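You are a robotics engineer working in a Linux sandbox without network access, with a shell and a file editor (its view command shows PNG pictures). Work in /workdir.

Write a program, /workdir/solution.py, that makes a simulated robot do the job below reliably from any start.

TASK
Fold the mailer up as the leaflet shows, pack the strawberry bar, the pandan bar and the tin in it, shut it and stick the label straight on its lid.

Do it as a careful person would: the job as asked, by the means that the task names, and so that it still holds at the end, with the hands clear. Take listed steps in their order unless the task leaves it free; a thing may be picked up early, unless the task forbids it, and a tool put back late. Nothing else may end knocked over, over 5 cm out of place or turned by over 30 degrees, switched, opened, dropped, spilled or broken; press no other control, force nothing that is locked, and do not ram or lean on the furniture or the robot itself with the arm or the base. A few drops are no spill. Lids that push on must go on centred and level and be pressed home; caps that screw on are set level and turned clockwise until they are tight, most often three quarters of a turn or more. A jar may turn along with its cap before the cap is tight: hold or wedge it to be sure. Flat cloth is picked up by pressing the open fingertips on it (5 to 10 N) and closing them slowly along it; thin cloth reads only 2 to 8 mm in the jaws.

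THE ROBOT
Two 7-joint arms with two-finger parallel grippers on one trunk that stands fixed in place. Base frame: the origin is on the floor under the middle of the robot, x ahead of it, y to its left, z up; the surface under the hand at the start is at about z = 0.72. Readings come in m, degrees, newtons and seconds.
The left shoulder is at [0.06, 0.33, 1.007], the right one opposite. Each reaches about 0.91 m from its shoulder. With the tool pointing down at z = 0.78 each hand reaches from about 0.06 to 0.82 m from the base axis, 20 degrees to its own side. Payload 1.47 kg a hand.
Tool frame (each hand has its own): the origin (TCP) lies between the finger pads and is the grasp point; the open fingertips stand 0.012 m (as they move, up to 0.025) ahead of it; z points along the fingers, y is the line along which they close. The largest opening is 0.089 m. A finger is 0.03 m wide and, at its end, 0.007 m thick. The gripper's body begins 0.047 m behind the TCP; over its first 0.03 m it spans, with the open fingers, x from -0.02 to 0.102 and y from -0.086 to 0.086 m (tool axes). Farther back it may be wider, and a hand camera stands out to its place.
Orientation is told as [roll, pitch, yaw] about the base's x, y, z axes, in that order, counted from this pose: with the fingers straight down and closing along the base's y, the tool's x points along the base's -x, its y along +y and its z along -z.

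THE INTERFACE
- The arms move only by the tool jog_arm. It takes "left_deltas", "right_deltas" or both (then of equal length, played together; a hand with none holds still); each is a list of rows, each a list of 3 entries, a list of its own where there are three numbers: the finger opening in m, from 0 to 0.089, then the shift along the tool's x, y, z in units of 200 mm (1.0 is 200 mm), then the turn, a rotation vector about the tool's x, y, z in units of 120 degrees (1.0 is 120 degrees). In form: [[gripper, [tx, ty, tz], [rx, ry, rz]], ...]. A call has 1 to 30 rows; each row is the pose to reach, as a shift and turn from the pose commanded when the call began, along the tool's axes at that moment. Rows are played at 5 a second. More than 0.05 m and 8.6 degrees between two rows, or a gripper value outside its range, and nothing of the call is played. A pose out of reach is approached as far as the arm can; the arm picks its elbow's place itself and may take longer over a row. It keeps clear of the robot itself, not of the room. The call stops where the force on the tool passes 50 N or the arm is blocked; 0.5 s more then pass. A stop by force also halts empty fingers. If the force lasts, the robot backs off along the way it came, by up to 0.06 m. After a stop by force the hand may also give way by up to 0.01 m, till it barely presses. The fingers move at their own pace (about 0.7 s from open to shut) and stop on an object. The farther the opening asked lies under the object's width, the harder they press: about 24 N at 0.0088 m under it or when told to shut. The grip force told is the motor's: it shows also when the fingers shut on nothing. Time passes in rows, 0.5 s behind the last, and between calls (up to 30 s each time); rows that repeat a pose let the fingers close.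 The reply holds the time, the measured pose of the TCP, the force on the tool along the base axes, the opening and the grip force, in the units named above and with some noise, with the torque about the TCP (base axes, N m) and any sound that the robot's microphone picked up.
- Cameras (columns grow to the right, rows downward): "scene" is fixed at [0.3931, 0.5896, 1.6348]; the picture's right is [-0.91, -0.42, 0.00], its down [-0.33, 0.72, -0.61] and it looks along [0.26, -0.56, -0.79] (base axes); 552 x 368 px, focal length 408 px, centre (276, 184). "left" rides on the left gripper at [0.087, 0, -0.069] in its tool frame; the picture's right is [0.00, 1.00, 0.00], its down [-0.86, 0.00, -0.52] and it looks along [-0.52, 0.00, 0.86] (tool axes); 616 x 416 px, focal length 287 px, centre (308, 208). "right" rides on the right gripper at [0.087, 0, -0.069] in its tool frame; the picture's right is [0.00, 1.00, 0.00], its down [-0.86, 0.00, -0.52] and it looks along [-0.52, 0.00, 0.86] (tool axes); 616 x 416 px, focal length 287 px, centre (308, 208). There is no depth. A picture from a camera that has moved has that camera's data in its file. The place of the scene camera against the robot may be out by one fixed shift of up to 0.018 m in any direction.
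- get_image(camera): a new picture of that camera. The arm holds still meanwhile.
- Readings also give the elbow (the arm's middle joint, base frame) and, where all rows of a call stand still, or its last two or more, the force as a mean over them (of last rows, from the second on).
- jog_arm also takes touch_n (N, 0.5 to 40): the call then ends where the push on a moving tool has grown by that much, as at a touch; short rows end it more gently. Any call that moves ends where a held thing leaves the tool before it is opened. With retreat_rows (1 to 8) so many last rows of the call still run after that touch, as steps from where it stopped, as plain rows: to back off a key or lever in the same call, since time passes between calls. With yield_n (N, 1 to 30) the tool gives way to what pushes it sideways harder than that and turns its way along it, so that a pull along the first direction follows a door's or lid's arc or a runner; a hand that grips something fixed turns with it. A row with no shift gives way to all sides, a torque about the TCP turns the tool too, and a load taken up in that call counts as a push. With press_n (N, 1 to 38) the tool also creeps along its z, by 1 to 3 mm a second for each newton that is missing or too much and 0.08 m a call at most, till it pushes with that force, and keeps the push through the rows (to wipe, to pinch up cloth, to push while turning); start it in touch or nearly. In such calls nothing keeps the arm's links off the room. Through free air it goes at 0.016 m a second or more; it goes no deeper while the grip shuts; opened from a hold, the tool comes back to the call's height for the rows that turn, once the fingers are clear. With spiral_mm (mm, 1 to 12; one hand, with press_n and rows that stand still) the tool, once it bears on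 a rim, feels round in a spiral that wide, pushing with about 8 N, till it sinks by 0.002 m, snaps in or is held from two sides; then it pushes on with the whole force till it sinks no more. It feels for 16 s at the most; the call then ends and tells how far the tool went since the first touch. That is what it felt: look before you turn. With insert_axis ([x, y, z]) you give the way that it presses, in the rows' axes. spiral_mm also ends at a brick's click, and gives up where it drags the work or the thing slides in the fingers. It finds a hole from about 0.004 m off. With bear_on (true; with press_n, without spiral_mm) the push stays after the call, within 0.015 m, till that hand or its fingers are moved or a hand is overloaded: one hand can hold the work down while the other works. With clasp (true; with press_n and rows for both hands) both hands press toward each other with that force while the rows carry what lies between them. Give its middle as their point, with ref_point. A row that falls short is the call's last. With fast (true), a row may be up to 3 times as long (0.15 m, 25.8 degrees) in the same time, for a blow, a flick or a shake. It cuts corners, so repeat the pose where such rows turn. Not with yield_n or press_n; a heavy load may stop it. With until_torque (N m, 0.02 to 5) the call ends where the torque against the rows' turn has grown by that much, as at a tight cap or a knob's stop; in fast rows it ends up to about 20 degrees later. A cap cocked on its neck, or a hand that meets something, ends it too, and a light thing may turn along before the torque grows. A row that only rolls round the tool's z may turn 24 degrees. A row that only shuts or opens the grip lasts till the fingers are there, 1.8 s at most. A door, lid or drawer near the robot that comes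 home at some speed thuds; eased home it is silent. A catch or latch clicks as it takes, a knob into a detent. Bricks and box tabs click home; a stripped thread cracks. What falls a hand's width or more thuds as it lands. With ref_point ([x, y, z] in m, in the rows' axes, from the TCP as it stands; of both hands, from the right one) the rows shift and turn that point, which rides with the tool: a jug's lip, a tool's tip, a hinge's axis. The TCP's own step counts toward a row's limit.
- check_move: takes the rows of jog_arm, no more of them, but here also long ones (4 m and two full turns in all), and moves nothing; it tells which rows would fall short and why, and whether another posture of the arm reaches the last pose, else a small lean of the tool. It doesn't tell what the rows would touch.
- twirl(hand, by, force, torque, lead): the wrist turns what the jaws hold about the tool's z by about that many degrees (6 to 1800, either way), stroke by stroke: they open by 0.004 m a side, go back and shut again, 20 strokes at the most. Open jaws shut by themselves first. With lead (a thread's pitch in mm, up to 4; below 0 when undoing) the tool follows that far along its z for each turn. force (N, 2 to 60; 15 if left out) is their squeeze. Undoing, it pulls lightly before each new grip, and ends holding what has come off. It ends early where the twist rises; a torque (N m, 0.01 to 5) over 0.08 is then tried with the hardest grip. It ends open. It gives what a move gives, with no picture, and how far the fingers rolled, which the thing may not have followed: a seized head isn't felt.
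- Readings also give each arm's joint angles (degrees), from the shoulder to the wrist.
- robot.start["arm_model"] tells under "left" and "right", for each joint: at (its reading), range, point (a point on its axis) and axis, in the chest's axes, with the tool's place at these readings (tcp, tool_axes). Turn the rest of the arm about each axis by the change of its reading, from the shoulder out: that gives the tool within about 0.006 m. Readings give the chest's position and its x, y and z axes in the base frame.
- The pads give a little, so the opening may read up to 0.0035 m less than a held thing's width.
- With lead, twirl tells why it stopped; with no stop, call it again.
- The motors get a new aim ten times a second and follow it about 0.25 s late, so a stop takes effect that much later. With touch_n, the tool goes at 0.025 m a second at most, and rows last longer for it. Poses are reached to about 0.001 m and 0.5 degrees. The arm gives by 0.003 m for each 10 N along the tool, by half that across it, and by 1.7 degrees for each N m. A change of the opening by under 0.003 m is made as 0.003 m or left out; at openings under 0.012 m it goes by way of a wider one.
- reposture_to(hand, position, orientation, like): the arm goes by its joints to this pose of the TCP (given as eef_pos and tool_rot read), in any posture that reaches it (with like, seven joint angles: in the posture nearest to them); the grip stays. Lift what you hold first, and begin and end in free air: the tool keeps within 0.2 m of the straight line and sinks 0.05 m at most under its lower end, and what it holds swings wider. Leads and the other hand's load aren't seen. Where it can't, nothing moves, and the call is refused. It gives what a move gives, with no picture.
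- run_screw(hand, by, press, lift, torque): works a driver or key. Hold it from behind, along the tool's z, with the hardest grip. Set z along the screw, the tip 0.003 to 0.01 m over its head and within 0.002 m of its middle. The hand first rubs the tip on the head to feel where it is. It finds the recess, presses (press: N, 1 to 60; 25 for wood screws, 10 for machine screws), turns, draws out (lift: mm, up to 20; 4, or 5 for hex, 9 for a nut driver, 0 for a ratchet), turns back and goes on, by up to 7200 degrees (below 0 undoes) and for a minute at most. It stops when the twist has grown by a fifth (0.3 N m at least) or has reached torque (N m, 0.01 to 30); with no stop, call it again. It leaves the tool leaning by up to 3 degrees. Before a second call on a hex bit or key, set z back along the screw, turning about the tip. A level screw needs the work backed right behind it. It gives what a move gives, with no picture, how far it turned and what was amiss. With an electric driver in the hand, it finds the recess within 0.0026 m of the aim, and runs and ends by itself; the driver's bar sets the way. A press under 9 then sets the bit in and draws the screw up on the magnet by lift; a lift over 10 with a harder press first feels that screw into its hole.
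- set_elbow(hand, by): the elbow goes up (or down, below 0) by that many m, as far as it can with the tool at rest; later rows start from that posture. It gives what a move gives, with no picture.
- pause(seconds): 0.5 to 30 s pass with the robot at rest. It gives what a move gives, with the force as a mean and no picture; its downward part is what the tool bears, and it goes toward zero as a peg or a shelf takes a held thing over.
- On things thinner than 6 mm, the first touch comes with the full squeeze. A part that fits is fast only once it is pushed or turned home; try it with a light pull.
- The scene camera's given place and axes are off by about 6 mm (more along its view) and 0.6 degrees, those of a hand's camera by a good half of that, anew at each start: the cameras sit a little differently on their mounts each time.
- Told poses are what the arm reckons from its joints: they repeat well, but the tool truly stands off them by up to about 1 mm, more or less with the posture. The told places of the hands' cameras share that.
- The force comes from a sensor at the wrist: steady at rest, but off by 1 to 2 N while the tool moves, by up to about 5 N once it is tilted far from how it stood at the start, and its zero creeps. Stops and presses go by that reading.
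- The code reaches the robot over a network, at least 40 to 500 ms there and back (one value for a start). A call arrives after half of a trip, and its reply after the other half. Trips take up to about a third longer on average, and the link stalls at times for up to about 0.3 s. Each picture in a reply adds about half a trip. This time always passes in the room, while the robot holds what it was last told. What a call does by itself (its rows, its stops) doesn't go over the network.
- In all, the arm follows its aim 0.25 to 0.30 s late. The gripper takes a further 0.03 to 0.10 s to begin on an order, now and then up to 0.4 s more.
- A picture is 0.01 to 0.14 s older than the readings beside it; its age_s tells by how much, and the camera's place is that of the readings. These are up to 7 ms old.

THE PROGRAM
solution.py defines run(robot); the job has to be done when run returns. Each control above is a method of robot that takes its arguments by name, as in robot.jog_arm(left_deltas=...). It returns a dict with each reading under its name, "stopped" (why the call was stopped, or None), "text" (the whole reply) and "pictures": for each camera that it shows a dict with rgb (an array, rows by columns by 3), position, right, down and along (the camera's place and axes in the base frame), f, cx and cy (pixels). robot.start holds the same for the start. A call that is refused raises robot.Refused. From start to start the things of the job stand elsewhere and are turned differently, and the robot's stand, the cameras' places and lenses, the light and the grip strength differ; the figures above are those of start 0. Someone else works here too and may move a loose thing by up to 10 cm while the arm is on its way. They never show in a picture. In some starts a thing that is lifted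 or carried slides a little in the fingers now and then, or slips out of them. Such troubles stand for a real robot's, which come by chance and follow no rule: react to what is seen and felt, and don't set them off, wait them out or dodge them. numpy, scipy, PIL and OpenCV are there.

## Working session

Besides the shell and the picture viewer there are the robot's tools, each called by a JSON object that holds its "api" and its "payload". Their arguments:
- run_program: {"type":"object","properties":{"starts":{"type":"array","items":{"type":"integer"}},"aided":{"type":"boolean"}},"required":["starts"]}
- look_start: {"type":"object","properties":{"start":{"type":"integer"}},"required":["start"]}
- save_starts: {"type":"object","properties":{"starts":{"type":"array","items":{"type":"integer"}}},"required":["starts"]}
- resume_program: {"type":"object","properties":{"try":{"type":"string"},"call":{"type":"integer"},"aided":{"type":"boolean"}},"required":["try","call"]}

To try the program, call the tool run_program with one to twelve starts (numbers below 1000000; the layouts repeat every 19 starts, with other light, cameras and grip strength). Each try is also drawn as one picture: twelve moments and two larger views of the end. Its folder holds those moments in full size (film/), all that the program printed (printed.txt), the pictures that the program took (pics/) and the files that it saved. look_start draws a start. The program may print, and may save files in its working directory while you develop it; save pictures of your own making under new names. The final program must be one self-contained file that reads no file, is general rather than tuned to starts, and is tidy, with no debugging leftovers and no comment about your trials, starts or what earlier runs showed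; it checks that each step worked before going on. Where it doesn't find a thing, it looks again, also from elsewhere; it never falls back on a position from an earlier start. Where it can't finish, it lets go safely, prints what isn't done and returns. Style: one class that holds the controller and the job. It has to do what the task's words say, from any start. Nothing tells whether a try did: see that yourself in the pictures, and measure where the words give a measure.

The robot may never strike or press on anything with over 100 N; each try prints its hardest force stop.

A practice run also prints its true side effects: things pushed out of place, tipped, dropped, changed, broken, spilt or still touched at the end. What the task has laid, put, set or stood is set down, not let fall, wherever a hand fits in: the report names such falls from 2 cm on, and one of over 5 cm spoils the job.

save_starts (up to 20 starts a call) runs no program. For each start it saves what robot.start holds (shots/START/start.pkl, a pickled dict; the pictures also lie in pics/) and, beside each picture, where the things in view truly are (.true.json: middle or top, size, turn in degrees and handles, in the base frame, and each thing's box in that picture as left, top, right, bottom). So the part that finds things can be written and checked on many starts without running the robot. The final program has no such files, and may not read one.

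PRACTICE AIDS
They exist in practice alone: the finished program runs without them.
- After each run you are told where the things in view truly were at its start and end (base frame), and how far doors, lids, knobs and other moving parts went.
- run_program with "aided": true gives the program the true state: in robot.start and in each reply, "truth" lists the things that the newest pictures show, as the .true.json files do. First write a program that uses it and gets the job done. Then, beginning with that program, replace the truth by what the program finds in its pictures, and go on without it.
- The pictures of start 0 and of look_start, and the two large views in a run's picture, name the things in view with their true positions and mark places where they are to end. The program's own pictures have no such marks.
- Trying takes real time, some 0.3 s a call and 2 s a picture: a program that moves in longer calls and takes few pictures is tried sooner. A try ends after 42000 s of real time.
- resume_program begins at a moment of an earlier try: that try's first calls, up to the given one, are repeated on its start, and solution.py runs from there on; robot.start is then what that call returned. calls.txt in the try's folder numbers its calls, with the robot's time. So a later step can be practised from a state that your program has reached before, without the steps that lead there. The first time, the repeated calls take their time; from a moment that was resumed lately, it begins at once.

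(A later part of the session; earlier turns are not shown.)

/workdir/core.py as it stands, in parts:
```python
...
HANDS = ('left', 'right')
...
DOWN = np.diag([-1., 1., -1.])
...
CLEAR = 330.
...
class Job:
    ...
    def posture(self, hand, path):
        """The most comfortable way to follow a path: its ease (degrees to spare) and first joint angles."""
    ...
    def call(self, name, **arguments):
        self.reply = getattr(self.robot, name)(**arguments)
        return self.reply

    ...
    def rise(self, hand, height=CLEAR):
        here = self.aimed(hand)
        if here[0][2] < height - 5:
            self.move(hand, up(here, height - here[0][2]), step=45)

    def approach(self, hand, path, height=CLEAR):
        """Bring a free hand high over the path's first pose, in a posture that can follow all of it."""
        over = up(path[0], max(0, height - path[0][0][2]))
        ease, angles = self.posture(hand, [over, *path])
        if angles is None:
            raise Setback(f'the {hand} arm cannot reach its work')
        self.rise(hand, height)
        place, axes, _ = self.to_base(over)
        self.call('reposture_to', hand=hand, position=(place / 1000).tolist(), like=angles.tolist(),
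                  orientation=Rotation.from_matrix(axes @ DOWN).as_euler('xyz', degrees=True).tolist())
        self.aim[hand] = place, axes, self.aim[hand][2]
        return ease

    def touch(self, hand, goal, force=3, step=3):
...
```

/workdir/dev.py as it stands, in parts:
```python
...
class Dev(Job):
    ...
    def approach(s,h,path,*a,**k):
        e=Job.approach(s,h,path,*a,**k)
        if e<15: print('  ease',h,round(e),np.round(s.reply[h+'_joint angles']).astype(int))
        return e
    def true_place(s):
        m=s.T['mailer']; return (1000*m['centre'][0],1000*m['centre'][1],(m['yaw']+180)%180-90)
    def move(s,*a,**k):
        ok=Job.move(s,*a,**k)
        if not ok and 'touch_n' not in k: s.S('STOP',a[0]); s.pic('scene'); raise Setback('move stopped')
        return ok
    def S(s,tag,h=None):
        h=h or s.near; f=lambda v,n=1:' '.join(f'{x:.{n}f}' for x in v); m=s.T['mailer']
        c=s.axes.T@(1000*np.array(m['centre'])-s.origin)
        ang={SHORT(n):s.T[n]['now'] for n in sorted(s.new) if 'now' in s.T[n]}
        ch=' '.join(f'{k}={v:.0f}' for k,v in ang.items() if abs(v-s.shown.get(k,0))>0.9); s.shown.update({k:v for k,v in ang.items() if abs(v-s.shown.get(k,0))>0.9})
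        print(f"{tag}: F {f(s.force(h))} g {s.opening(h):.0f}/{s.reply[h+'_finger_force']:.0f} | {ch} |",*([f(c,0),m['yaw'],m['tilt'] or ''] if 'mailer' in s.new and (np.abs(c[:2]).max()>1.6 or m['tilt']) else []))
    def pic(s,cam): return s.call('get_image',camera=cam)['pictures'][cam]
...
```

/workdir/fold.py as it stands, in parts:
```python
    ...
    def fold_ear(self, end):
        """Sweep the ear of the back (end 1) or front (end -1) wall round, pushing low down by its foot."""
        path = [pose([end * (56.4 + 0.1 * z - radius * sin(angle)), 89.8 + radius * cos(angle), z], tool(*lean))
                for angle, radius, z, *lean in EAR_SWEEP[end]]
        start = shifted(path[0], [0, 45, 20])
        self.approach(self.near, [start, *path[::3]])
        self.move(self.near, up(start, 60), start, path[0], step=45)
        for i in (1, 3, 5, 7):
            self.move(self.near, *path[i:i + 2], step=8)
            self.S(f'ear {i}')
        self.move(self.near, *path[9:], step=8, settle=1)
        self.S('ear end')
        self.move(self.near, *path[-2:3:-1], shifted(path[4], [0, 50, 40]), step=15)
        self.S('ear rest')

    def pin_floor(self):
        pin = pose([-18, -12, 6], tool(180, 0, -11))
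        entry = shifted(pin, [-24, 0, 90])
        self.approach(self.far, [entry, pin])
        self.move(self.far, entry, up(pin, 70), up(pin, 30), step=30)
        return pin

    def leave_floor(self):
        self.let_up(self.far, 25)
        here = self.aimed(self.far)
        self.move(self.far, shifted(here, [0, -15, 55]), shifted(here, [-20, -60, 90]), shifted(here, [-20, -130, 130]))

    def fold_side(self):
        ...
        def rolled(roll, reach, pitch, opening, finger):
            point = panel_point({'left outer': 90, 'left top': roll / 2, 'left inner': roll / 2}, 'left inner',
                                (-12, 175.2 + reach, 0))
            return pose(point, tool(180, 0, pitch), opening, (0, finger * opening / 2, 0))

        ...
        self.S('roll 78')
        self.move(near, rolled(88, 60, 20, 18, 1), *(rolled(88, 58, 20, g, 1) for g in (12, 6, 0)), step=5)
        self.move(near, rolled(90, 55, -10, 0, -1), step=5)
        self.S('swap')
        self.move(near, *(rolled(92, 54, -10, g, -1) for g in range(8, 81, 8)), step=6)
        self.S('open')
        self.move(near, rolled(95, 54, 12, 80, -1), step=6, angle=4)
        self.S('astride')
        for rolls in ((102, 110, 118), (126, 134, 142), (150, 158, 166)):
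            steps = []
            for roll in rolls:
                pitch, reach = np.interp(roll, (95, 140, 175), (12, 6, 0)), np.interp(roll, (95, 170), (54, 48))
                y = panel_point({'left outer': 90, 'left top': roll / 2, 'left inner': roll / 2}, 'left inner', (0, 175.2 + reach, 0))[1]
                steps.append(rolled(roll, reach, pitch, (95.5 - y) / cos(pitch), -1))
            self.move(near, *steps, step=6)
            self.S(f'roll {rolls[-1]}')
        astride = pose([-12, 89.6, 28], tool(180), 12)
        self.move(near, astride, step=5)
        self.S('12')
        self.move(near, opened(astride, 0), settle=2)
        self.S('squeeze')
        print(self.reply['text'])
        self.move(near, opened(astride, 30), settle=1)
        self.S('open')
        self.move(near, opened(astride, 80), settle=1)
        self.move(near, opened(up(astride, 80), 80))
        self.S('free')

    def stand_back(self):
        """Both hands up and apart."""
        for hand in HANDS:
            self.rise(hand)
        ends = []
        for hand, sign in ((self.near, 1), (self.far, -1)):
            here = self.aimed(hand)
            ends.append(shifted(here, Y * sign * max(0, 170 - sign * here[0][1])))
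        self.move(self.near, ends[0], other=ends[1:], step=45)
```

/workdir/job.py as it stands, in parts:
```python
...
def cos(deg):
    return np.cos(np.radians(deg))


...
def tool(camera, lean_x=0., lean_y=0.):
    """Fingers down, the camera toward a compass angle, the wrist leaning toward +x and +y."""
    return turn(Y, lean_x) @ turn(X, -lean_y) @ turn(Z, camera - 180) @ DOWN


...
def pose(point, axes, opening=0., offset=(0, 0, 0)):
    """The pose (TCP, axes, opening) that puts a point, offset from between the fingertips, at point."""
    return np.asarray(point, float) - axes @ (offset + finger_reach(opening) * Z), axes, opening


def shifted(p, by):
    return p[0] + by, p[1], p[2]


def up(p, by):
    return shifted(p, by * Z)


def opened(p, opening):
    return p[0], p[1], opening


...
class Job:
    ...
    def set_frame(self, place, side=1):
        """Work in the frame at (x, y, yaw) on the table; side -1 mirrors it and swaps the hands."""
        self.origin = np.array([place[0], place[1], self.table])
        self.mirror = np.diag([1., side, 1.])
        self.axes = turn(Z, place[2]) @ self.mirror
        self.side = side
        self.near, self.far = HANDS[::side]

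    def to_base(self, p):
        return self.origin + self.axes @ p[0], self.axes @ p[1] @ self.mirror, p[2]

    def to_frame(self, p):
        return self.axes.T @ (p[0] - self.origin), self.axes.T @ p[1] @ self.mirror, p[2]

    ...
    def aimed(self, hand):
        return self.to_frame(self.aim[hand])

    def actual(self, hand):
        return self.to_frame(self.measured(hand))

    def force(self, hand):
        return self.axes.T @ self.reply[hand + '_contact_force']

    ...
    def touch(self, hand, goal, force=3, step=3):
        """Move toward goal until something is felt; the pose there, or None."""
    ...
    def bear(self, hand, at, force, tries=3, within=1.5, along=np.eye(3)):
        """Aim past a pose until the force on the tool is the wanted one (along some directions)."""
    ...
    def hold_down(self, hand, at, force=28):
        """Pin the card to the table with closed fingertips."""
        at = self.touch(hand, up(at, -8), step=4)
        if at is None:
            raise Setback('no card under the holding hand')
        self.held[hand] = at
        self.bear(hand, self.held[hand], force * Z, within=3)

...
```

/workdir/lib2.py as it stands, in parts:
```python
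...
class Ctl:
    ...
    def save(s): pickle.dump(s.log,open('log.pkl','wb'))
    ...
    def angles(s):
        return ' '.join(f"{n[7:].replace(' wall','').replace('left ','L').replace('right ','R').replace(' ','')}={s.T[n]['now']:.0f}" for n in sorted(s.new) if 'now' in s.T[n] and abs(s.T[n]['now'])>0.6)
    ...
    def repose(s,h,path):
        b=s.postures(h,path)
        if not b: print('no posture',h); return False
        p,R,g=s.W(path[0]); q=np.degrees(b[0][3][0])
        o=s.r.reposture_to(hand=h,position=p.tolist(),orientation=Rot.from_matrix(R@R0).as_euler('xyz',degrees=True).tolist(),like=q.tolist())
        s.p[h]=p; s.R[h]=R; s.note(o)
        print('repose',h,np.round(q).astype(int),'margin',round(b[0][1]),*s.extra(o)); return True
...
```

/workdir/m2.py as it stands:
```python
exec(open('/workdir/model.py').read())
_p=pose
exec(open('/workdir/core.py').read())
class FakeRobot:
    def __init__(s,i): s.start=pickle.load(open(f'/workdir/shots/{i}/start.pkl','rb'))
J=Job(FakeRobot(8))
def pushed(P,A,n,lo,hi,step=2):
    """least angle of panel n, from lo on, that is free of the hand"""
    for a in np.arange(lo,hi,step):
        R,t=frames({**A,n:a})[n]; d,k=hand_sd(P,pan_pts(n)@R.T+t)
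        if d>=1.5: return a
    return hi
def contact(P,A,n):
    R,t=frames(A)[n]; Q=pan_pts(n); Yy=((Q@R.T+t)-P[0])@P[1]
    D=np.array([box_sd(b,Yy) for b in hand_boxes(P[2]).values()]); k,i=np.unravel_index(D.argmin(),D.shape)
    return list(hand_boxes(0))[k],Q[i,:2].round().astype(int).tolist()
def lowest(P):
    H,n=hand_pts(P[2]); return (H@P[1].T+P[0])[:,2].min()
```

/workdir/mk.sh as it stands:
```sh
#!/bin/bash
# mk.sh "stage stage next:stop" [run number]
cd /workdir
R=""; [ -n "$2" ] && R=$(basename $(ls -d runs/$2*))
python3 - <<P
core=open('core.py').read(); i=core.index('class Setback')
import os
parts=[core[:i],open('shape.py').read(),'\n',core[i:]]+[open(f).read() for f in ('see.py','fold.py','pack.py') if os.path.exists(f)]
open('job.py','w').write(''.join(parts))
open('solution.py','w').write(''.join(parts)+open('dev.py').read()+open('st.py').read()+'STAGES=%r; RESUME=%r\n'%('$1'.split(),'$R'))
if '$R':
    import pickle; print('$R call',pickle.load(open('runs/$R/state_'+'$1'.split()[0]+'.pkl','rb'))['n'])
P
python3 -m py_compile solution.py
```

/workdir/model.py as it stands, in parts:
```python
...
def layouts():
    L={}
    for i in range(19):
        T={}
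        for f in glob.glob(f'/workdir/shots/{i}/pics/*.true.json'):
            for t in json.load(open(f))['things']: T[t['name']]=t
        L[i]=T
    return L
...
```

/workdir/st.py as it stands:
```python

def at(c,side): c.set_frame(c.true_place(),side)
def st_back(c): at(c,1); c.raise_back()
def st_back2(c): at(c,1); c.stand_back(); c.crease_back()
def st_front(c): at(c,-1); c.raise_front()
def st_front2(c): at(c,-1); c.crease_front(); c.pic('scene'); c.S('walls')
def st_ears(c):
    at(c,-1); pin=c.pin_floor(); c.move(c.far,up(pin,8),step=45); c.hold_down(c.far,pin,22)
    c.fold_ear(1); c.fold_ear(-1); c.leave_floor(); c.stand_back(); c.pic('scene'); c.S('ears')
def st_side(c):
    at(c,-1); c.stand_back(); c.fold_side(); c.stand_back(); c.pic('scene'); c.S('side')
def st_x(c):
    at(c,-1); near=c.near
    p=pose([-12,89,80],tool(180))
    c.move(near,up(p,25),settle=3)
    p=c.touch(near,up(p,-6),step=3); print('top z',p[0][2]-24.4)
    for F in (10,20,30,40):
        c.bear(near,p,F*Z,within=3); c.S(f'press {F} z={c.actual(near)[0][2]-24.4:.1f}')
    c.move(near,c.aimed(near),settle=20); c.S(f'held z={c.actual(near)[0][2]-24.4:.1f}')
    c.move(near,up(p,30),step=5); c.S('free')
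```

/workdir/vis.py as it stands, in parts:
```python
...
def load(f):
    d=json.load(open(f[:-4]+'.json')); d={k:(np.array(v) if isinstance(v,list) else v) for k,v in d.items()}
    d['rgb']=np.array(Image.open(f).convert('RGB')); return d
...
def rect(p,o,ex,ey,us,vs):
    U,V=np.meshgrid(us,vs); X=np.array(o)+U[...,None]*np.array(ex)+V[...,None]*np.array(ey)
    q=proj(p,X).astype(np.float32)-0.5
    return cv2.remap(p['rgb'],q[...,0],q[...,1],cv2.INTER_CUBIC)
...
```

{"api": "resume_program", "payload": {"try": "040_start8", "call": 162, "aided": true}}

```text
start 8: the program ran to its end; ended at 327 s after 14 calls; force stops 0; side effects: none; picture: runs/041_start8/film.png
truly, at the start (base frame, m): mailer middle [0.415, 0.062, 0.721], turned -90.0 degrees; strawberry bar middle [0.591, -0.286, 0.735], turned 170.0 degrees; mailer inside top [0.419, 0.062, 0.723], turned -90.0 degrees; pandan bar middle [0.58, -0.359, 0.735], turned 173.0 degrees; tin middle [0.479, -0.305, 0.738], turned 172.0 degrees; label middle [0.549, 0.342, 0.795], turned -88.0 degrees; mailer left back ear middle [0.508, 0.177, 0.721], turned to 0.0 degrees (shut 90.0, open 0.0); mailer left lid wing middle [0.601, 0.171, 0.721], turned to 0.0 degrees (shut 90.0, open 0.0); mailer back wall middle [0.509, 0.061, 0.721], turned to -0.0 degrees (shut 90.0, open 0.0); mailer left outer wall middle [0.415, 0.193, 0.721], turned to -0.0 degrees (shut 90.0, open 0.0); mailer left wall top middle [0.416, 0.234, 0.721], turned to 0.0 degrees (shut 90.0, open 0.0); mailer lid middle [0.601, 0.061, 0.721], turned to -0.0 degrees (shut 90.0, open 0.0); label feeder middle [0.586, 0.343, 0.757], turned -88.0 degrees; mailer left inner wall middle [0.416, 0.274, 0.721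], turned to 0.0 degrees (shut 90.0, open 0.0); mailer left front ear middle [0.323, 0.178, 0.721], turned to -0.0 degrees (shut 90.0, open 0.0); mailer tuck flap middle [0.69, 0.06, 0.721], turned to -0.0 degrees (shut 90.0, open 0.0)
truly, at the end (base frame, m): mailer middle [0.415, 0.06, 0.721], turned -88.0 degrees; strawberry bar middle [0.591, -0.286, 0.735], turned 170.0 degrees; mailer inside top [0.419, 0.06, 0.723], turned -88.0 degrees; pandan bar middle [0.58, -0.359, 0.735], turned 173.0 degrees; tin middle [0.479, -0.305, 0.738], turned 172.0 degrees; label middle [0.549, 0.342, 0.795], turned -88.0 degrees; mailer right wall top middle [0.418, -0.03, 0.796], turned to 93.8 degrees (shut 90.0, open 0.0); mailer right lid wing middle [0.479, -0.048, 0.851], turned to 0.0 degrees (shut 90.0, open 0.0); mailer right inner wall middle [0.418, -0.026, 0.759], turned to 85.6 degrees (shut 90.0, open 0.0); mailer right outer wall middle [0.418, -0.033, 0.759], turned to 89.6 degrees (shut 90.0, open 0.0); mailer right front ear middle [0.386, -0.031, 0.758], turned to 89.5 degrees (shut 90.0, open 0.0); mailer right back ear middle [0.451, -0.029, 0.758], turned to 89.5 degrees (shut 90.0, open 0.0); mailer lid middle [0.476, 0.062, 0.851], turned to 0.3 degrees (shut 90.0, open 0.0); mailer left lid wing middle [0.471, 0.172, 0.851], turned to 1.3 degrees (shut 90.0, open 0.0); mailer front wall middle [0.358, 0.058, 0.759], turned to 88.1 degrees (shut 90.0, open 0.0); mailer tuck flap middle [0.478, 0.062, 0.94], turned to -0.0 degrees (shut 90.0, open 0.0)
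truly, parts that move: mailer left back ear turns from 90 (shut) to 0 (open) degrees: 0 at the start, 0 to 0 on the way, 0 at the end; mailer left lid wing turns from 90 (shut) to 0 (open) degrees: 0 at the start, 0 to 1.3 on the way, 1.3 at the end; mailer back wall turns from 90 (shut) to 0 (open) degrees: -0 at the start, -0 to 88.1 on the way, 88.1 at the end; mailer left outer wall turns from 90 (shut) to 0 (open) degrees: -0 at the start, -0 to -0 on the way, -0 at the end; mailer left wall top turns from 90 (shut) to 0 (open) degrees: 0 at the start, 0 to 0 on the way, 0 at the end; mailer lid turns from 90 (shut) to 0 (open) degrees: -0 at the start, -0 to 0.5 on the way, 0.3 at the end; mailer left inner wall turns from 90 (shut) to 0 (open) degrees: 0 at the start, 0 to 0 on the way, 0 at the end; mailer left front ear turns from 90 (shut) to 0 (open) degrees: -0 at the start, -29.9 to -0 on the way, -29.9 at the end
== x @0 t=304
top z 79.90000000000006
press 10 z=79.3: F 1.1 -0.5 8.9 g 0/22 | back=82 front=82 Lfe=-30 Lw=1 Rbe=90 Rfe=90 Ri=106 Ro=90 Rtop=73 |
press 20 z=78.7: F 1.3 0.1 17.5 g 0/22 | Ri=102 Rtop=77 |
  !8 heard: click, click
press 30 z=78.0: F 1.3 0.1 28.4 g 0/22 | Ri=97 Rtop=83 |
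press 40 z=76.9: F 1.7 0.1 37.3 g 0/22 | back=88 front=88 Ri=86 Rtop=95 |
held z=76.9: F 1.7 0.1 37.3 g 0/22 |  |
free: F -0.2 0.3 0.2 g 0/23 | Rtop=94 | -5 3 1 -88.0 
== next @14 t=327
```

```bash
cd /workdir && python3 - <<'E'
s=open('st.py').read()
s=s[:s.index('def st_x')]+'''def st_x(c):
    at(c,-1); near=c.near
    for z,g in ((28,11),(24,11),(21,11),(18,11),(15,11),(12,11),(9,11),(6,11),(3,11),(0,11)):
        p=pose([-12,89.6,z],tool(180),g)
        c.move(near,p,step=2,settle=2); zz=c.actual(near)[0][2]-25; c.S(f'z {z} {zz:.1f}')
        if c.force(near)[2]>33 or zz<6: break
    c.move(near, opened(up(p,10), 30), settle=1); c.S('open')
    c.move(near, opened(up(p, 90), 40)); c.S('free')
'''
open('st.py','w').write(s)
E
./mk.sh "x next:stop"
```

```text
(no output)
```

{"api": "resume_program", "payload": {"try": "039_start8", "call": 151, "aided": true}}

```text
start 8: the program ran to its end; ended at 306 s after 13 calls; force stops 0; side effects: none; picture: runs/042_start8/film.png
truly, at the start (base frame, m): mailer middle [0.415, 0.062, 0.721], turned -90.0 degrees; strawberry bar middle [0.591, -0.286, 0.735], turned 170.0 degrees; mailer inside top [0.419, 0.062, 0.723], turned -90.0 degrees; pandan bar middle [0.58, -0.359, 0.735], turned 173.0 degrees; tin middle [0.479, -0.305, 0.738], turned 172.0 degrees; label middle [0.549, 0.342, 0.795], turned -88.0 degrees; mailer left back ear middle [0.508, 0.177, 0.721], turned to 0.0 degrees (shut 90.0, open 0.0); mailer left lid wing middle [0.601, 0.171, 0.721], turned to 0.0 degrees (shut 90.0, open 0.0); mailer back wall middle [0.509, 0.061, 0.721], turned to -0.0 degrees (shut 90.0, open 0.0); mailer left outer wall middle [0.415, 0.193, 0.721], turned to -0.0 degrees (shut 90.0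, open 0.0); mailer left wall top middle [0.416, 0.234, 0.721], turned to 0.0 degrees (shut 90.0, open 0.0); mailer lid middle [0.601, 0.061, 0.721], turned to -0.0 degrees (shut 90.0, open 0.0); label feeder middle [0.586, 0.343, 0.757], turned -88.0 degrees; mailer left inner wall middle [0.416, 0.274, 0.721], turned to 0.0 degrees (shut 90.0, open 0.0); mailer left front ear middle [0.323, 0.178, 0.721], turned to -0.0 degrees (shut 90.0, open 0.0); mailer tuck flap middle [0.69, 0.06, 0.721], turned to -0.0 degrees (shut 90.0, open 0.0)
truly, at the end (base frame, m): mailer middle [0.422, 0.064, 0.721], turned -89.0 degrees; strawberry bar middle [0.591, -0.286, 0.735], turned 170.0 degrees; mailer inside top [0.426, 0.064, 0.723], turned -89.0 degrees; pandan bar middle [0.58, -0.359, 0.735], turned 173.0 degrees; tin middle [0.479, -0.305, 0.738], turned 172.0 degrees; label middle [0.549, 0.342, 0.795], turned -88.0 degrees; mailer right wall top middle [0.424, -0.027, 0.798], turned to 69.5 degrees (shut 90.0, open 0.0); mailer right inner wall middle [0.424, -0.022, 0.762], turned to 108.5 degrees (shut 90.0, open 0.0); mailer right outer wall middle [0.424, -0.03, 0.759], turned to 89.8 degrees (shut 90.0, open 0.0); mailer right front ear middle [0.388, -0.027, 0.761], turned to 89.5 degrees (shut 90.0, open 0.0); mailer right back ear middle [0.46, -0.025, 0.761], turned to 89.6 degrees (shut 90.0, open 0.0); mailer right lid wing middle [0.499, -0.044, 0.85], turned to 0.0 degrees (shut 90.0, open 0.0); mailer lid middle [0.496, 0.066, 0.85], turned to 0.4 degrees (shut 90.0, open 0.0); mailer front wall middle [0.36, 0.062, 0.758], turned to 82.5 degrees (shut 90.0, open 0.0); mailer left lid wing middle [0.492, 0.175, 0.85], turned to 1.3 degrees (shut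 90.0, open 0.0); mailer back wall middle [0.483, 0.065, 0.759], turned to 82.0 degrees (shut 90.0, open 0.0)
truly, parts that move: mailer left back ear turns from 90 (shut) to 0 (open) degrees: 0 at the start, -34.6 to 0 on the way, -34.6 at the end; mailer left lid wing turns from 90 (shut) to 0 (open) degrees: 0 at the start, 0 to 1.3 on the way, 1.3 at the end; mailer back wall turns from 90 (shut) to 0 (open) degrees: -0 at the start, -0 to 93.5 on the way, 82 at the end; mailer left outer wall turns from 90 (shut) to 0 (open) degrees: -0 at the start, -0 to -0 on the way, 0 at the end; mailer left wall top turns from 90 (shut) to 0 (open) degrees: 0 at the start, -0.2 to 0 on the way, -0.2 at the end; mailer lid turns from 90 (shut) to 0 (open) degrees: -0 at the start, -0 to 0.7 on the way, 0.4 at the end; mailer left inner wall turns from 90 (shut) to 0 (open) degrees: 0 at the start, 0 to 0.2 on the way, 0.2 at the end; mailer left front ear turns from 90 (shut) to 0 (open) degrees: -0 at the start, -29.9 to -0 on the way, -29.9 at the end
== x @0 t=289
z 28 30.7: F -1.5 -2.3 9.2 g 15/9 | back=82 front=82 Lfe=-30 Lw=1 Rbe=89 Rfe=89 Ri=101 Ro=90 Rtop=73 |
z 24 29.2: F -3.1 -0.7 15.1 g 15/10 |  |
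z 21 26.2: F -1.8 -1.2 15.2 g 15/10 | Ri=102 |
z 18 23.0: F -2.0 -1.3 14.4 g 14/8 | Ri=103 Rtop=71 |
z 15 18.7: F 0.6 -1.0 10.9 g 14/7 | Ri=106 Rtop=70 |
z 12 14.1: F 0.8 -1.6 8.0 g 13/4 | Ri=108 |
  !7 stopped in row 4 (right hand): the held thing left the tool; the commanded pose is now the measured one
z 9 8.7: F -0.1 0.7 0.7 g 12/2 | Ri=109 |
z 6 8.4: F -1.3 1.5 6.0 g 12/2 |  |
z 3 8.0: F -3.2 2.7 10.1 g 12/2 |  |
z 0 7.6: F -4.9 4.9 19.0 g 12/3 |  |
open: F -0.1 0.4 0.3 g 30/0 |  |
free: F -0.1 0.2 0.2 g 40/0 |  |
== next @13 t=306
```

```bash
cd /workdir && cat > t4.py <<'E'
exec(open('m2.py').read()); exec(open('vis.py').read())
L=layouts(); ims=[]
for i in range(19):
    p=load(glob.glob(f'shots/{i}/pics/*scene.png')[0])
    us=np.arange(0.6,-0.6,-0.004); vs=np.arange(1.0,0.08,-0.004)
    im=rect(p,[0,0,0.72],[0,1,0],[1,0,0],us,vs).copy()
    f=lambda x,y:(int((0.6-y)/0.004),int((1.0-x)/0.004))
    for s in (1,-1): cv2.circle(im,f(0.1,0.33*s),4,(255,0,0),-1)
    for x in (0.2,0.3,0.4): cv2.line(im,f(x,-0.6),f(x,-0.55),(0,255,0),1)
    cv2.putText(im,str(i),(3,14),0,0.5,(255,255,0),2); ims.append(im)
ims.append(0*im)
Image.fromarray(np.vstack([np.hstack(ims[j:j+5]) for j in range(0,20,5)])).save('v/a.png')
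E
python3 t4.py
```

```text
(no output)
```

View /workdir/v/a.png

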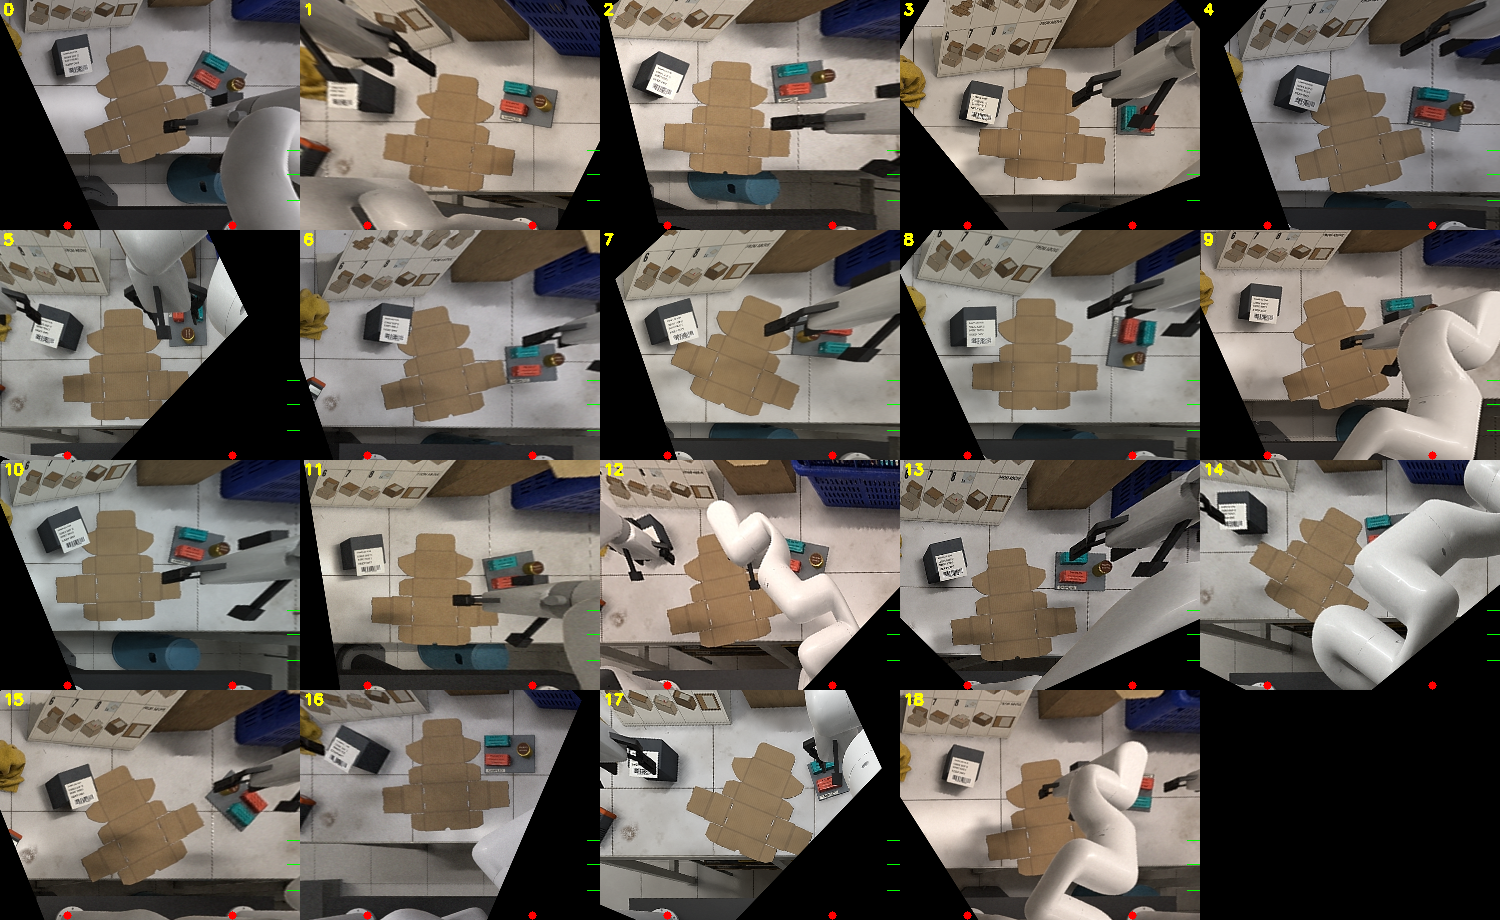

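```bash
cd /workdir && python3 - <<'E'
s=open('fold.py').read()
a=s.index("        astride = pose([-12, 89.6, 28]"); b=s.index("    def stand_back(self):")
s=s[:a]+'''        astride = pose([-12, 89.6, 30], tool(180), 10)
        self.move(near, astride, step=5)
        self.move(near, opened(astride, 0), settle=2)
        self.S('squeeze')
        self.bear(near, opened(astride, 0), 30 * Z, within=5, along=np.outer(Z, Z))
        self.S('pushed')
        self.move(near, opened(astride, 0), step=4)
        self.move(near, opened(astride, 24), settle=1)
        self.S('open')
        self.move(near, opened(astride, 70), opened(up(astride, 75), 70))
        self.press_home(pose([-12, 89.3, 81], tool(180)))

    def press_home(self, top):
        near = self.near
        self.move(near, up(top, 24), settle=2)
        self.move(near, up(top, 6))
        top = self.touch(near, up(top, -6))
        self.bear(near, top, 24 * Z, within=4)
        self.bear(near, top, 38 * Z, within=4)
        self.move(near, self.aimed(near), settle=8)
        self.S('pressed')
        self.move(near, top, step=4)
        self.move(near, up(top, 10), shifted(top, [-15, 0, 40]))
        self.S('free')

    def carry(self, hand, place):
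        """Take the box by its front wall and slide it to (x, y, yaw)."""
        grip = pose([-56.4, 0, 48], tool(90), 0)
        start = self.origin, self.axes
        self.set_frame(place, self.side)
        end = self.to_base(grip)
        self.origin, self.axes = start
        end = self.to_frame(end)
        self.approach(hand, [grip, end])
        self.move(hand, opened(up(grip, 50), 44), opened(grip, 44), step=30)
        self.move(hand, grip, settle=1)
        self.S('gripped', hand)
        self.move(hand, up(grip, 1), up(end, 1), end, step=10, angle=3)
        self.move(hand, opened(end, 30), opened(up(end, 60), 30))
        self.set_frame(place, self.side)
        self.S('moved', hand)

'''+s[b:]
s=s.replace('''        for i in (1, 3, 5, 7):
            self.move(self.near, *path[i:i + 2], step=8)
            self.S(f'ear {i}')
        self.move(self.near, *path[9:], step=8, settle=1)
        self.S('ear end')
''','''        self.move(self.near, *path[1:], step=9, settle=3)
''')
open('fold.py','w').write(s)
s=open('st.py').read()
s=s[:s.index('def st_x')]+'''def st_move(c):
    at(c,1); c.stand_back(); x,y,_=c.true_place(); c.carry('left',(x,-60,8)); c.stand_back()
def st_ears2(c):
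    at(c,1); pin=c.pin_floor(); c.move(c.far,up(pin,8),step=45); c.hold_down(c.far,pin,22)
    c.fold_ear(1); c.fold_ear(-1); c.leave_floor(); c.stand_back(); c.pic('scene'); c.S('ears')
def st_side2(c):
    at(c,1); c.stand_back(); c.fold_side(); c.stand_back(); c.pic('scene'); c.S('side')
'''
open('st.py','w').write(s)
E
./mk.sh "side move ears2 side2 next:stop" 039
```

```text
039_start8 call 118
```

{"api": "resume_program", "payload": {"try": "039_start8", "call": 118, "aided": true}}

```text
start 8: the program ran to its end; ended at 330 s after 59 calls; force stops 0; side effects: mailer front is still touched; picture: runs/043_start8/film.png
truly, at the start (base frame, m): mailer middle [0.415, 0.062, 0.721], turned -90.0 degrees; strawberry bar middle [0.591, -0.286, 0.735], turned 170.0 degrees; mailer inside top [0.419, 0.062, 0.723], turned -90.0 degrees; pandan bar middle [0.58, -0.359, 0.735], turned 173.0 degrees; tin middle [0.479, -0.305, 0.738], turned 172.0 degrees; label middle [0.549, 0.342, 0.795], turned -88.0 degrees; mailer left back ear middle [0.508, 0.177, 0.721], turned to 0.0 degrees (shut 90.0, open 0.0); mailer left lid wing middle [0.601, 0.171, 0.721], turned to 0.0 degrees (shut 90.0, open 0.0); mailer back wall middle [0.509, 0.061, 0.721], turned to -0.0 degrees (shut 90.0, open 0.0); mailer left outer wall middle [0.415, 0.193, 0.721], turned to -0.0 degrees (shut 90.0, open 0.0); mailer left wall top middle [0.416, 0.234, 0.721], turned to 0.0 degrees (shut 90.0, open 0.0); mailer lid middle [0.601, 0.061, 0.721], turned to -0.0 degrees (shut 90.0, open 0.0); label feeder middle [0.586, 0.343, 0.757], turned -88.0 degrees; mailer left inner wall middle [0.416, 0.274, 0.721], turned to 0.0 degrees (shut 90.0, open 0.0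); mailer left front ear middle [0.323, 0.178, 0.721], turned to -0.0 degrees (shut 90.0, open 0.0); mailer tuck flap middle [0.69, 0.06, 0.721], turned to -0.0 degrees (shut 90.0, open 0.0)
truly, at the end (base frame, m): mailer middle [0.421, -0.053, 0.723], turned -82.0 degrees; strawberry bar middle [0.591, -0.286, 0.735], turned 170.0 degrees; mailer inside top [0.425, -0.053, 0.724], turned -82.0 degrees; pandan bar middle [0.58, -0.359, 0.735], turned 173.0 degrees; tin middle [0.479, -0.305, 0.738], turned 172.0 degrees; label middle [0.549, 0.342, 0.795], turned -88.0 degrees; mailer front wall middle [0.365, -0.061, 0.761], turned to 88.8 degrees (shut 90.0, open 0.0); mailer right front ear middle [0.402, -0.149, 0.76], turned to 85.5 degrees (shut 90.0, open 0.0); mailer left front ear middle [0.337, 0.048, 0.76], turned to -29.8 degrees (shut 90.0, open 0.0); mailer right inner wall middle [0.436, -0.159, 0.8], turned to 58.0 degrees (shut 90.0, open 0.0); mailer back wall middle [0.482, -0.045, 0.759], turned to 82.1 degrees (shut 90.0, open 0.0); mailer right back ear middle [0.47, -0.142, 0.761], turned to 79.9 degrees (shut 90.0, open 0.0); mailer right outer wall middle [0.437, -0.17, 0.751], turned to 49.5 degrees (shut 90.0, open 0.0); mailer lid middle [0.496, -0.043, 0.85], turned to 0.3 degrees (shut 90.0, open 0.0); mailer right wall top middle [0.441, -0.193, 0.783], turned to 50.4 degrees (shut 90.0, open 0.0); mailer left outer wall middle [0.403, 0.076, 0.723], turned to 0.0 degrees (shut 90.0, open 0.0)
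truly, parts that move: mailer left back ear turns from 90 (shut) to 0 (open) degrees: 0 at the start, -34.6 to 0 on the way, -34.6 at the end; mailer left lid wing turns from 90 (shut) to 0 (open) degrees: 0 at the start, 0 to 1.3 on the way, 1.3 at the end; mailer back wall turns from 90 (shut) to 0 (open) degrees: -0 at the start, -0 to 93.5 on the way, 82.1 at the end; mailer left outer wall turns from 90 (shut) to 0 (open) degrees: -0 at the start, -0 to -0 on the way, 0 at the end; mailer left wall top turns from 90 (shut) to 0 (open) degrees: 0 at the start, -0.2 to 0 on the way, -0.2 at the end; mailer lid turns from 90 (shut) to 0 (open) degrees: -0 at the start, -0 to 0.7 on the way, 0.3 at the end; mailer left inner wall turns from 90 (shut) to 0 (open) degrees: 0 at the start, 0 to 0.2 on the way, 0.2 at the end; mailer left front ear turns from 90 (shut) to 0 (open) degrees: -0 at the start, -29.9 to -0 on the way, -29.8 at the end
== side @118 t=232
  ease right -2 [  28  -14   -3  118    2   74 -151]
  ease left 8 [  26  -20    6  125   12   69 -149]
rise -0.3 n=3: F 1.5 5.7 1.6 g 89/0 |  |
edge [-0.  -0.3  0.3]: F 1.5 5.7 1.6 g 89/0 |  |
scooped: F -0.8 5.1 0.6 g 89/0 | Ri=2 Ro=1 Rtop=2 |
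side 22: F -0.0 1.0 0.0 g 89/0 | Ri=8 Ro=14 Rtop=9 |
side up: F -0.3 1.3 0.3 g 18/1 | Rbe=87 Rfe=87 Ri=7 Ro=78 |
roll 52: F 0.8 2.1 0.9 g 18/1 | Rfe=90 Ri=14 Ro=90 Rtop=35 |
roll 78: F 0.4 1.2 1.8 g 18/0 | Rbe=90 Ri=20 Rtop=56 | 0 -2 1 -88.0 
swap: F -0.5 -0.1 1.5 g 0/22 | Rbe=89 Rfe=89 Ri=21 Ro=86 Rtop=70 | -1 -6 1 -88.0 
open: F 0.1 -0.2 1.3 g 80/0 | Ri=20 Rtop=74 | -1 -6 1 -88.0 
astride: F -0.0 0.4 1.4 g 80/0 | Rtop=75 | 0 -6 1 -88.0 
roll 118: F 0.2 -0.1 3.2 g 56/1 | Rbe=95 Ri=52 Ro=88 Rtop=64 | 0 -4 1 -88.0 
roll 142: F -0.6 -0.5 2.1 g 41/0 | Rbe=89 Ri=63 Ro=88 Rtop=78 | -1 -3 1 -88.0 
roll 166: F 0.2 -0.4 1.7 g 22/2 | Ri=87 Rtop=77 |
squeeze: F -1.4 0.4 2.8 g 9/27 | back=82 Ri=110 Ro=90 Rtop=70 |
pushed: F 2.5 2.2 26.5 g 9/28 |  |
open: F -0.2 0.4 0.3 g 24/0 |  |
pressed: F 2.5 -0.5 34.5 g 0/22 | back=83 Ri=59 Ro=89 Rtop=88 |
free: F -0.2 0.4 0.2 g 0/21 | front=84 Rbe=81 Rfe=83 Ro=51 Rtop=51 |
side: F -0.3 0.3 0.3 g 0/21 |  |
== move @171 t=315
gripped: F 0.2 -0.0 -0.1 g 3/25 | front=89 Rfe=86 Ro=50 | 1 -0 2 -88.0 1
  !176 left hand out of reach, approached as far as the arm can: row 14 (row 14: the arm would meet the other arm; short by 0.006 m and 0.0 degrees)
STOP: F 0.2 -0.0 -0.2 g 3/25 | back=82 Rbe=80 | -3 -117 3 -82.0 1
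SETBACK move stopped
```

```bash
cd /workdir && python3 - <<'E'
s=open('fold.py').read()
a=s.index("        astride = pose([-12, 89.6, 30]"); b=s.index("    def press_home(self")
s=s[:a]+'''        astride = pose([-12, 89.6, 30], tool(180), 12)
        self.move(near, astride, step=5)
        self.move(near, up(astride, -14), opened(up(astride, -19), 10), step=3)
        self.S('low')
        low = opened(up(astride, -21), 6)
        self.move(near, low, settle=2)
        self.S('squeeze')
        for force in (20, 30, 42):
            self.bear(near, low, force * Z, within=4, along=np.outer(Z, Z))
            self.S(f'pushed {self.actual(near)[0][2] - 25:.1f}')
        self.move(near, self.aimed(near), settle=10)
        self.S('held')
        self.move(near, low, step=4)
        self.move(near, opened(low, 24), settle=1)
        self.S('open')
        self.move(near, opened(up(astride, 0), 60), opened(up(astride, 75), 70))

'''+s[b:]
a=s.index("    def stand_back(self):")
s=s[:a]+'''    def stand_back(self):
        """Both hands up, out to their sides and into a known posture."""
        for hand in HANDS:
            self.park(hand)
'''
open('fold.py','w').write(s)
s=open('core.py').read()
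s=s.replace('''    def approach(self, hand, path''','''    def repose(self, hand, target, angles):
        place, axes, _ = target
        self.call('reposture_to', hand=hand, position=(place / 1000).tolist(), like=angles.tolist(),
                  orientation=Rotation.from_matrix(axes @ DOWN).as_euler('xyz', degrees=True).tolist())
        self.aim[hand] = place, axes, self.aim[hand][2]

    def park(self, hand):
        """Take a free hand up and out to its side, into a known posture."""
        sign = 1 if hand == 'left' else -1
        home = np.array([380., 400. * sign, self.table + CLEAR]), tool(0), 0.
        if np.linalg.norm(self.aim[hand][0] - home[0]) > 10:
            self.rise(hand)
            self.repose(hand, home, self.posture(hand, [self.to_frame(home)])[1])

    def approach(self, hand, path''')
a=s.index("        place, axes, _ = self.to_base(over)"); b=s.index("        return ease\n")
s=s[:a]+"        self.repose(hand, self.to_base(over), angles)\n"+s[b:]
open('core.py','w').write(s)
E
./mk.sh "side move ears2 side2 next:stop" 039
```

```text
039_start8 call 118
```

{"api": "resume_program", "payload": {"try": "039_start8", "call": 118, "aided": true}}

```text
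start 8: the program ran to its end; ended at 492 s after 135 calls; force stops 0; side effects: none; picture: runs/044_start8/film.png
truly, at the start (base frame, m): mailer middle [0.415, 0.062, 0.721], turned -90.0 degrees; strawberry bar middle [0.591, -0.286, 0.735], turned 170.0 degrees; mailer inside top [0.419, 0.062, 0.723], turned -90.0 degrees; pandan bar middle [0.58, -0.359, 0.735], turned 173.0 degrees; tin middle [0.479, -0.305, 0.738], turned 172.0 degrees; label middle [0.549, 0.342, 0.795], turned -88.0 degrees; mailer left back ear middle [0.508, 0.177, 0.721], turned to 0.0 degrees (shut 90.0, open 0.0); mailer left lid wing middle [0.601, 0.171, 0.721], turned to 0.0 degrees (shut 90.0, open 0.0); mailer back wall middle [0.509, 0.061, 0.721], turned to -0.0 degrees (shut 90.0, open 0.0); mailer left outer wall middle [0.415, 0.193, 0.721], turned to -0.0 degrees (shut 90.0, open 0.0); mailer left wall top middle [0.416, 0.234, 0.721], turned to 0.0 degrees (shut 90.0, open 0.0); mailer lid middle [0.601, 0.061, 0.721], turned to -0.0 degrees (shut 90.0, open 0.0); label feeder middle [0.586, 0.343, 0.757], turned -88.0 degrees; mailer left inner wall middle [0.416, 0.274, 0.721], turned to 0.0 degrees (shut 90.0, open 0.0); mailer left front ear middle [0.323, 0.178, 0.721], turned to -0.0 degrees (shut 90.0, open 0.0); mailer tuck flap middle [0.69, 0.06, 0.721], turned to -0.0 degrees (shut 90.0, open 0.0)
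truly, at the end (base frame, m): mailer middle [0.433, -0.066, 0.721], turned -83.0 degrees; strawberry bar middle [0.591, -0.286, 0.735], turned 170.0 degrees; mailer inside top [0.437, -0.065, 0.723], turned -83.0 degrees; pandan bar middle [0.58, -0.359, 0.735], turned 173.0 degrees; tin middle [0.479, -0.305, 0.738], turned 172.0 degrees; label middle [0.549, 0.342, 0.795], turned -88.0 degrees; mailer right lid wing middle [0.505, -0.168, 0.851], turned to -0.0 degrees (shut 90.0, open 0.0); mailer right wall top middle [0.443, -0.156, 0.797], turned to 88.9 degrees (shut 90.0, open 0.0); barcode reader middle [0.34, 0.59, 0.742], turned -30.0 degrees; label feeder middle [0.586, 0.343, 0.757], turned -88.0 degrees; mailer tuck flap middle [0.494, -0.058, 0.94], turned to -0.0 degrees (shut 90.0, open 0.0); sample board middle [0.547, -0.31, 0.723], turned 172.0 degrees; mailer right front ear middle [0.412, -0.159, 0.758], turned to 89.5 degrees (shut 90.0, open 0.0); mailer right outer wall middle [0.444, -0.159, 0.759], turned to 89.6 degrees (shut 90.0, open 0.0); mailer right inner wall middle [0.443, -0.152, 0.76], turned to 90.6 degrees (shut 90.0, open 0.0); mailer right back ear middle [0.475, -0.152, 0.758], turned to 89.5 degrees (shut 90.0, open 0.0)
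truly, parts that move: mailer left back ear turns from 90 (shut) to 0 (open) degrees: 0 at the start, -34.6 to 154.3 on the way, 89.5 at the end; mailer left lid wing turns from 90 (shut) to 0 (open) degrees: 0 at the start, -0.5 to 1.3 on the way, -0.5 at the end; mailer back wall turns from 90 (shut) to 0 (open) degrees: -0 at the start, -0 to 88.6 on the way, 88.6 at the end; mailer left outer wall turns from 90 (shut) to 0 (open) degrees: -0 at the start, -0 to 90.3 on the way, 89.8 at the end; mailer left wall top turns from 90 (shut) to 0 (open) degrees: 0 at the start, -0.2 to 98.2 on the way, 75.2 at the end; mailer lid turns from 90 (shut) to 0 (open) degrees: -0 at the start, -0.1 to 0.7 on the way, -0.1 at the end; mailer left inner wall turns from 90 (shut) to 0 (open) degrees: 0 at the start, 0 to 109.8 on the way, 104.1 at the end; mailer left front ear turns from 90 (shut) to 0 (open) degrees: -0 at the start, -29.9 to 155.9 on the way, 89.5 at the end
 g 0/23 | Rbe=88 Rfe=89 Ri=23 Ro=86 Rtop=70 | -1 -4 1 -88.0 
open: F 0.3 -0.1 1.3 g 80/0 | Ri=21 Rtop=73 | -1 -4 1 -88.0 
astride: F -0.2 -0.1 1.9 g 80/0 | Rtop=75 | -1 -4 1 -88.0 
roll 118: F -0.1 0.1 2.1 g 56/0 | Rbe=90 Ri=37 Ro=88 Rtop=80 | 0 -2 1 -88.0 
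roll 142: F 0.3 -0.4 2.3 g 41/0 | Rbe=89 Ri=64 Rtop=78 | 0 -3 1 -88.0 
roll 166: F -0.4 -0.7 2.1 g 22/1 | Ri=88 Rtop=76 |
low: F -1.6 2.6 17.0 g 14/12 | Ri=106 Ro=90 Rtop=70 |
squeeze: F -1.5 3.4 17.6 g 9/12 | back=82 Ri=110 |
pushed 11.2: F 4.1 1.2 17.4 g 9/12 | Ri=109 |
pushed 7.7: F 8.4 -0.8 27.8 g 9/11 | Ri=105 Rtop=76 |
  !160 heard: click, click
pushed 6.3: F 13.9 -0.9 39.7 g 10/12 | back=83 Ri=98 Rtop=82 | -1 -1 3 -88.0 1
held: F 12.8 -0.5 39.3 g 10/12 | front=87 Ri=92 Rtop=88 | -1 -0 2 -88.0 1
open: F -0.2 0.3 0.3 g 24/0 | back=88 Ri=90 |
side: F -0.1 0.2 0.3 g 70/0 |  |
== move @170 t=328
gripped: F 0.1 0.3 0.2 g 3/26 | front=89 |
moved: F -0.3 -0.4 0.0 g 30/0 |  |
== ears2 @177 t=346
  ease right 0 [  41  -18   -7  123    8   70 -156]
ear rest: F 0.4 1.5 -0.4 g 0/23 |  |
  ease left 2 [ 46 -54  -3 156   8  50  45]
ear rest: F 0.2 1.0 -0.1 g 0/23 |  |
ears: F 0.3 0.1 -0.2 g 0/23 |  |
== side2 @202 t=400
  ease left 4 [  20  -21    6  124    4   75 -141]
  ease right 0 [  41  -18   -7  123    8   70 -157]
rise -0.3 n=4: F 2.0 5.5 1.8 g 89/1 |  |
edge [-0.  -0.2  0.4]: F 2.0 5.5 1.8 g 89/1 |  |
scooped: F 0.1 4.1 0.2 g 89/1 | Li=2 Lo=1 Ltop=2 |
side 22: F -0.0 0.7 -0.3 g 89/0 | Li=8 Lo=15 Ltop=8 |
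side up: F 0.5 1.5 0.2 g 18/0 | Lw=-0 |
roll 52: F 0.5 1.5 1.8 g 18/0 | Li=14 Ltop=35 lid=-0 |
roll 78: F -0.6 0.9 1.4 g 18/0 | Lbe=90 Lfe=90 Li=12 Lo=90 Ltop=62 | -0 -3 1 -82.0 
swap: F -0.2 0.1 0.9 g 0/23 | Li=10 Lo=85 Ltop=82 | -1 -4 1 -82.0 
open: F 0.6 -0.4 1.1 g 80/0 | Li=8 Ltop=84 | 0 -4 1 -82.0 
astride: F -0.0 0.7 0.9 g 80/0 | Ltop=86 | 0 -4 1 -82.0 
roll 118: F 0.7 0.1 2.5 g 56/1 | Li=30 | 0 -5 1 -82.0 
roll 142: F -0.1 0.1 1.6 g 41/0 | Li=40 Lo=89 Ltop=98 |
roll 166: F -0.3 -1.2 4.0 g 22/2 | Li=64 |
low: F -10.8 12.2 43.1 g 23/26 | Li=70 Lo=90 Ltop=93 | 0 3 1 -82.0 
squeeze: F -10.1 12.3 44.0 g 23/27 |  | 0 3 1 -82.0 
pushed 24.6: F -4.1 6.4 18.6 g 23/27 | Li=76 Ltop=90 | 1 2 1 -82.0 
pushed 19.5: F 0.9 2.4 32.3 g 23/25 | Li=81 Ltop=86 | 1 2 1 -82.0 
pushed 8.1: F 2.3 -0.3 6.9 g 11/13 | Li=110 Ltop=69 | -1 1 5 -82.0 2
held: F -2.5 1.3 10.7 g 10/12 |  | -1 1 5 -82.0 2
open: F 0.0 0.3 0.0 g 24/0 | Li=104 Ltop=75 | 11 -8 1 -83.0 
side: F 0.1 0.3 0.1 g 70/0 |  | 11 -8 1 -83.0 
== next @253 t=492
```

```bash
cd /workdir && python3 - <<'E'
s=open('fold.py').read()
a=s.index("        for rolls in ((102, 110"); b=s.index("    def press_home(self")
s=s[:a]+'''        steps = []
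        for roll in range(102, 167, 8):
            pitch, reach = np.interp(roll, (95, 140, 166), (12, 5, 0)), np.interp(roll, (95, 140), (54, 66))
            inset = 95.5 - rolled(roll, reach, 0, 0, 0)[0][1]
            steps.append(rolled(roll, reach, pitch, inset / cos(pitch), -1))
        self.move(near, *steps[:6], step=6)
        self.S('roll 142')
        self.move(near, *steps[6:], step=6)
        self.S('roll 166')
        low = pose([-12, 89.6, 12], tool(180), 6)
        self.move(near, opened(shifted(low, [0, -3, 0]), 14), opened(low, 0), step=3, settle=4)
        self.S('squeeze')
        self.move(near, low, settle=2)
        self.S('eased')
        low = up(low, -4)
        for force in (20, 30, 42):
            self.bear(near, low, force * Z, within=4, along=np.outer(Z, Z))
            self.S(f'pushed {self.actual(near)[0][2] - 25:.1f}')
        self.move(near, self.aimed(near), settle=10)
        self.S('held')
        self.move(near, up(low, 2), step=4)
        self.move(near, opened(up(low, 2), 24), settle=1)
        self.S('open')
        self.move(near, opened(up(low, 20), 60), opened(up(low, 95), 70))

'''+s[b:]
open('fold.py','w').write(s)
E
./mk.sh "side2 next:stop" 044
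```

```text
044_start8 call 202
```

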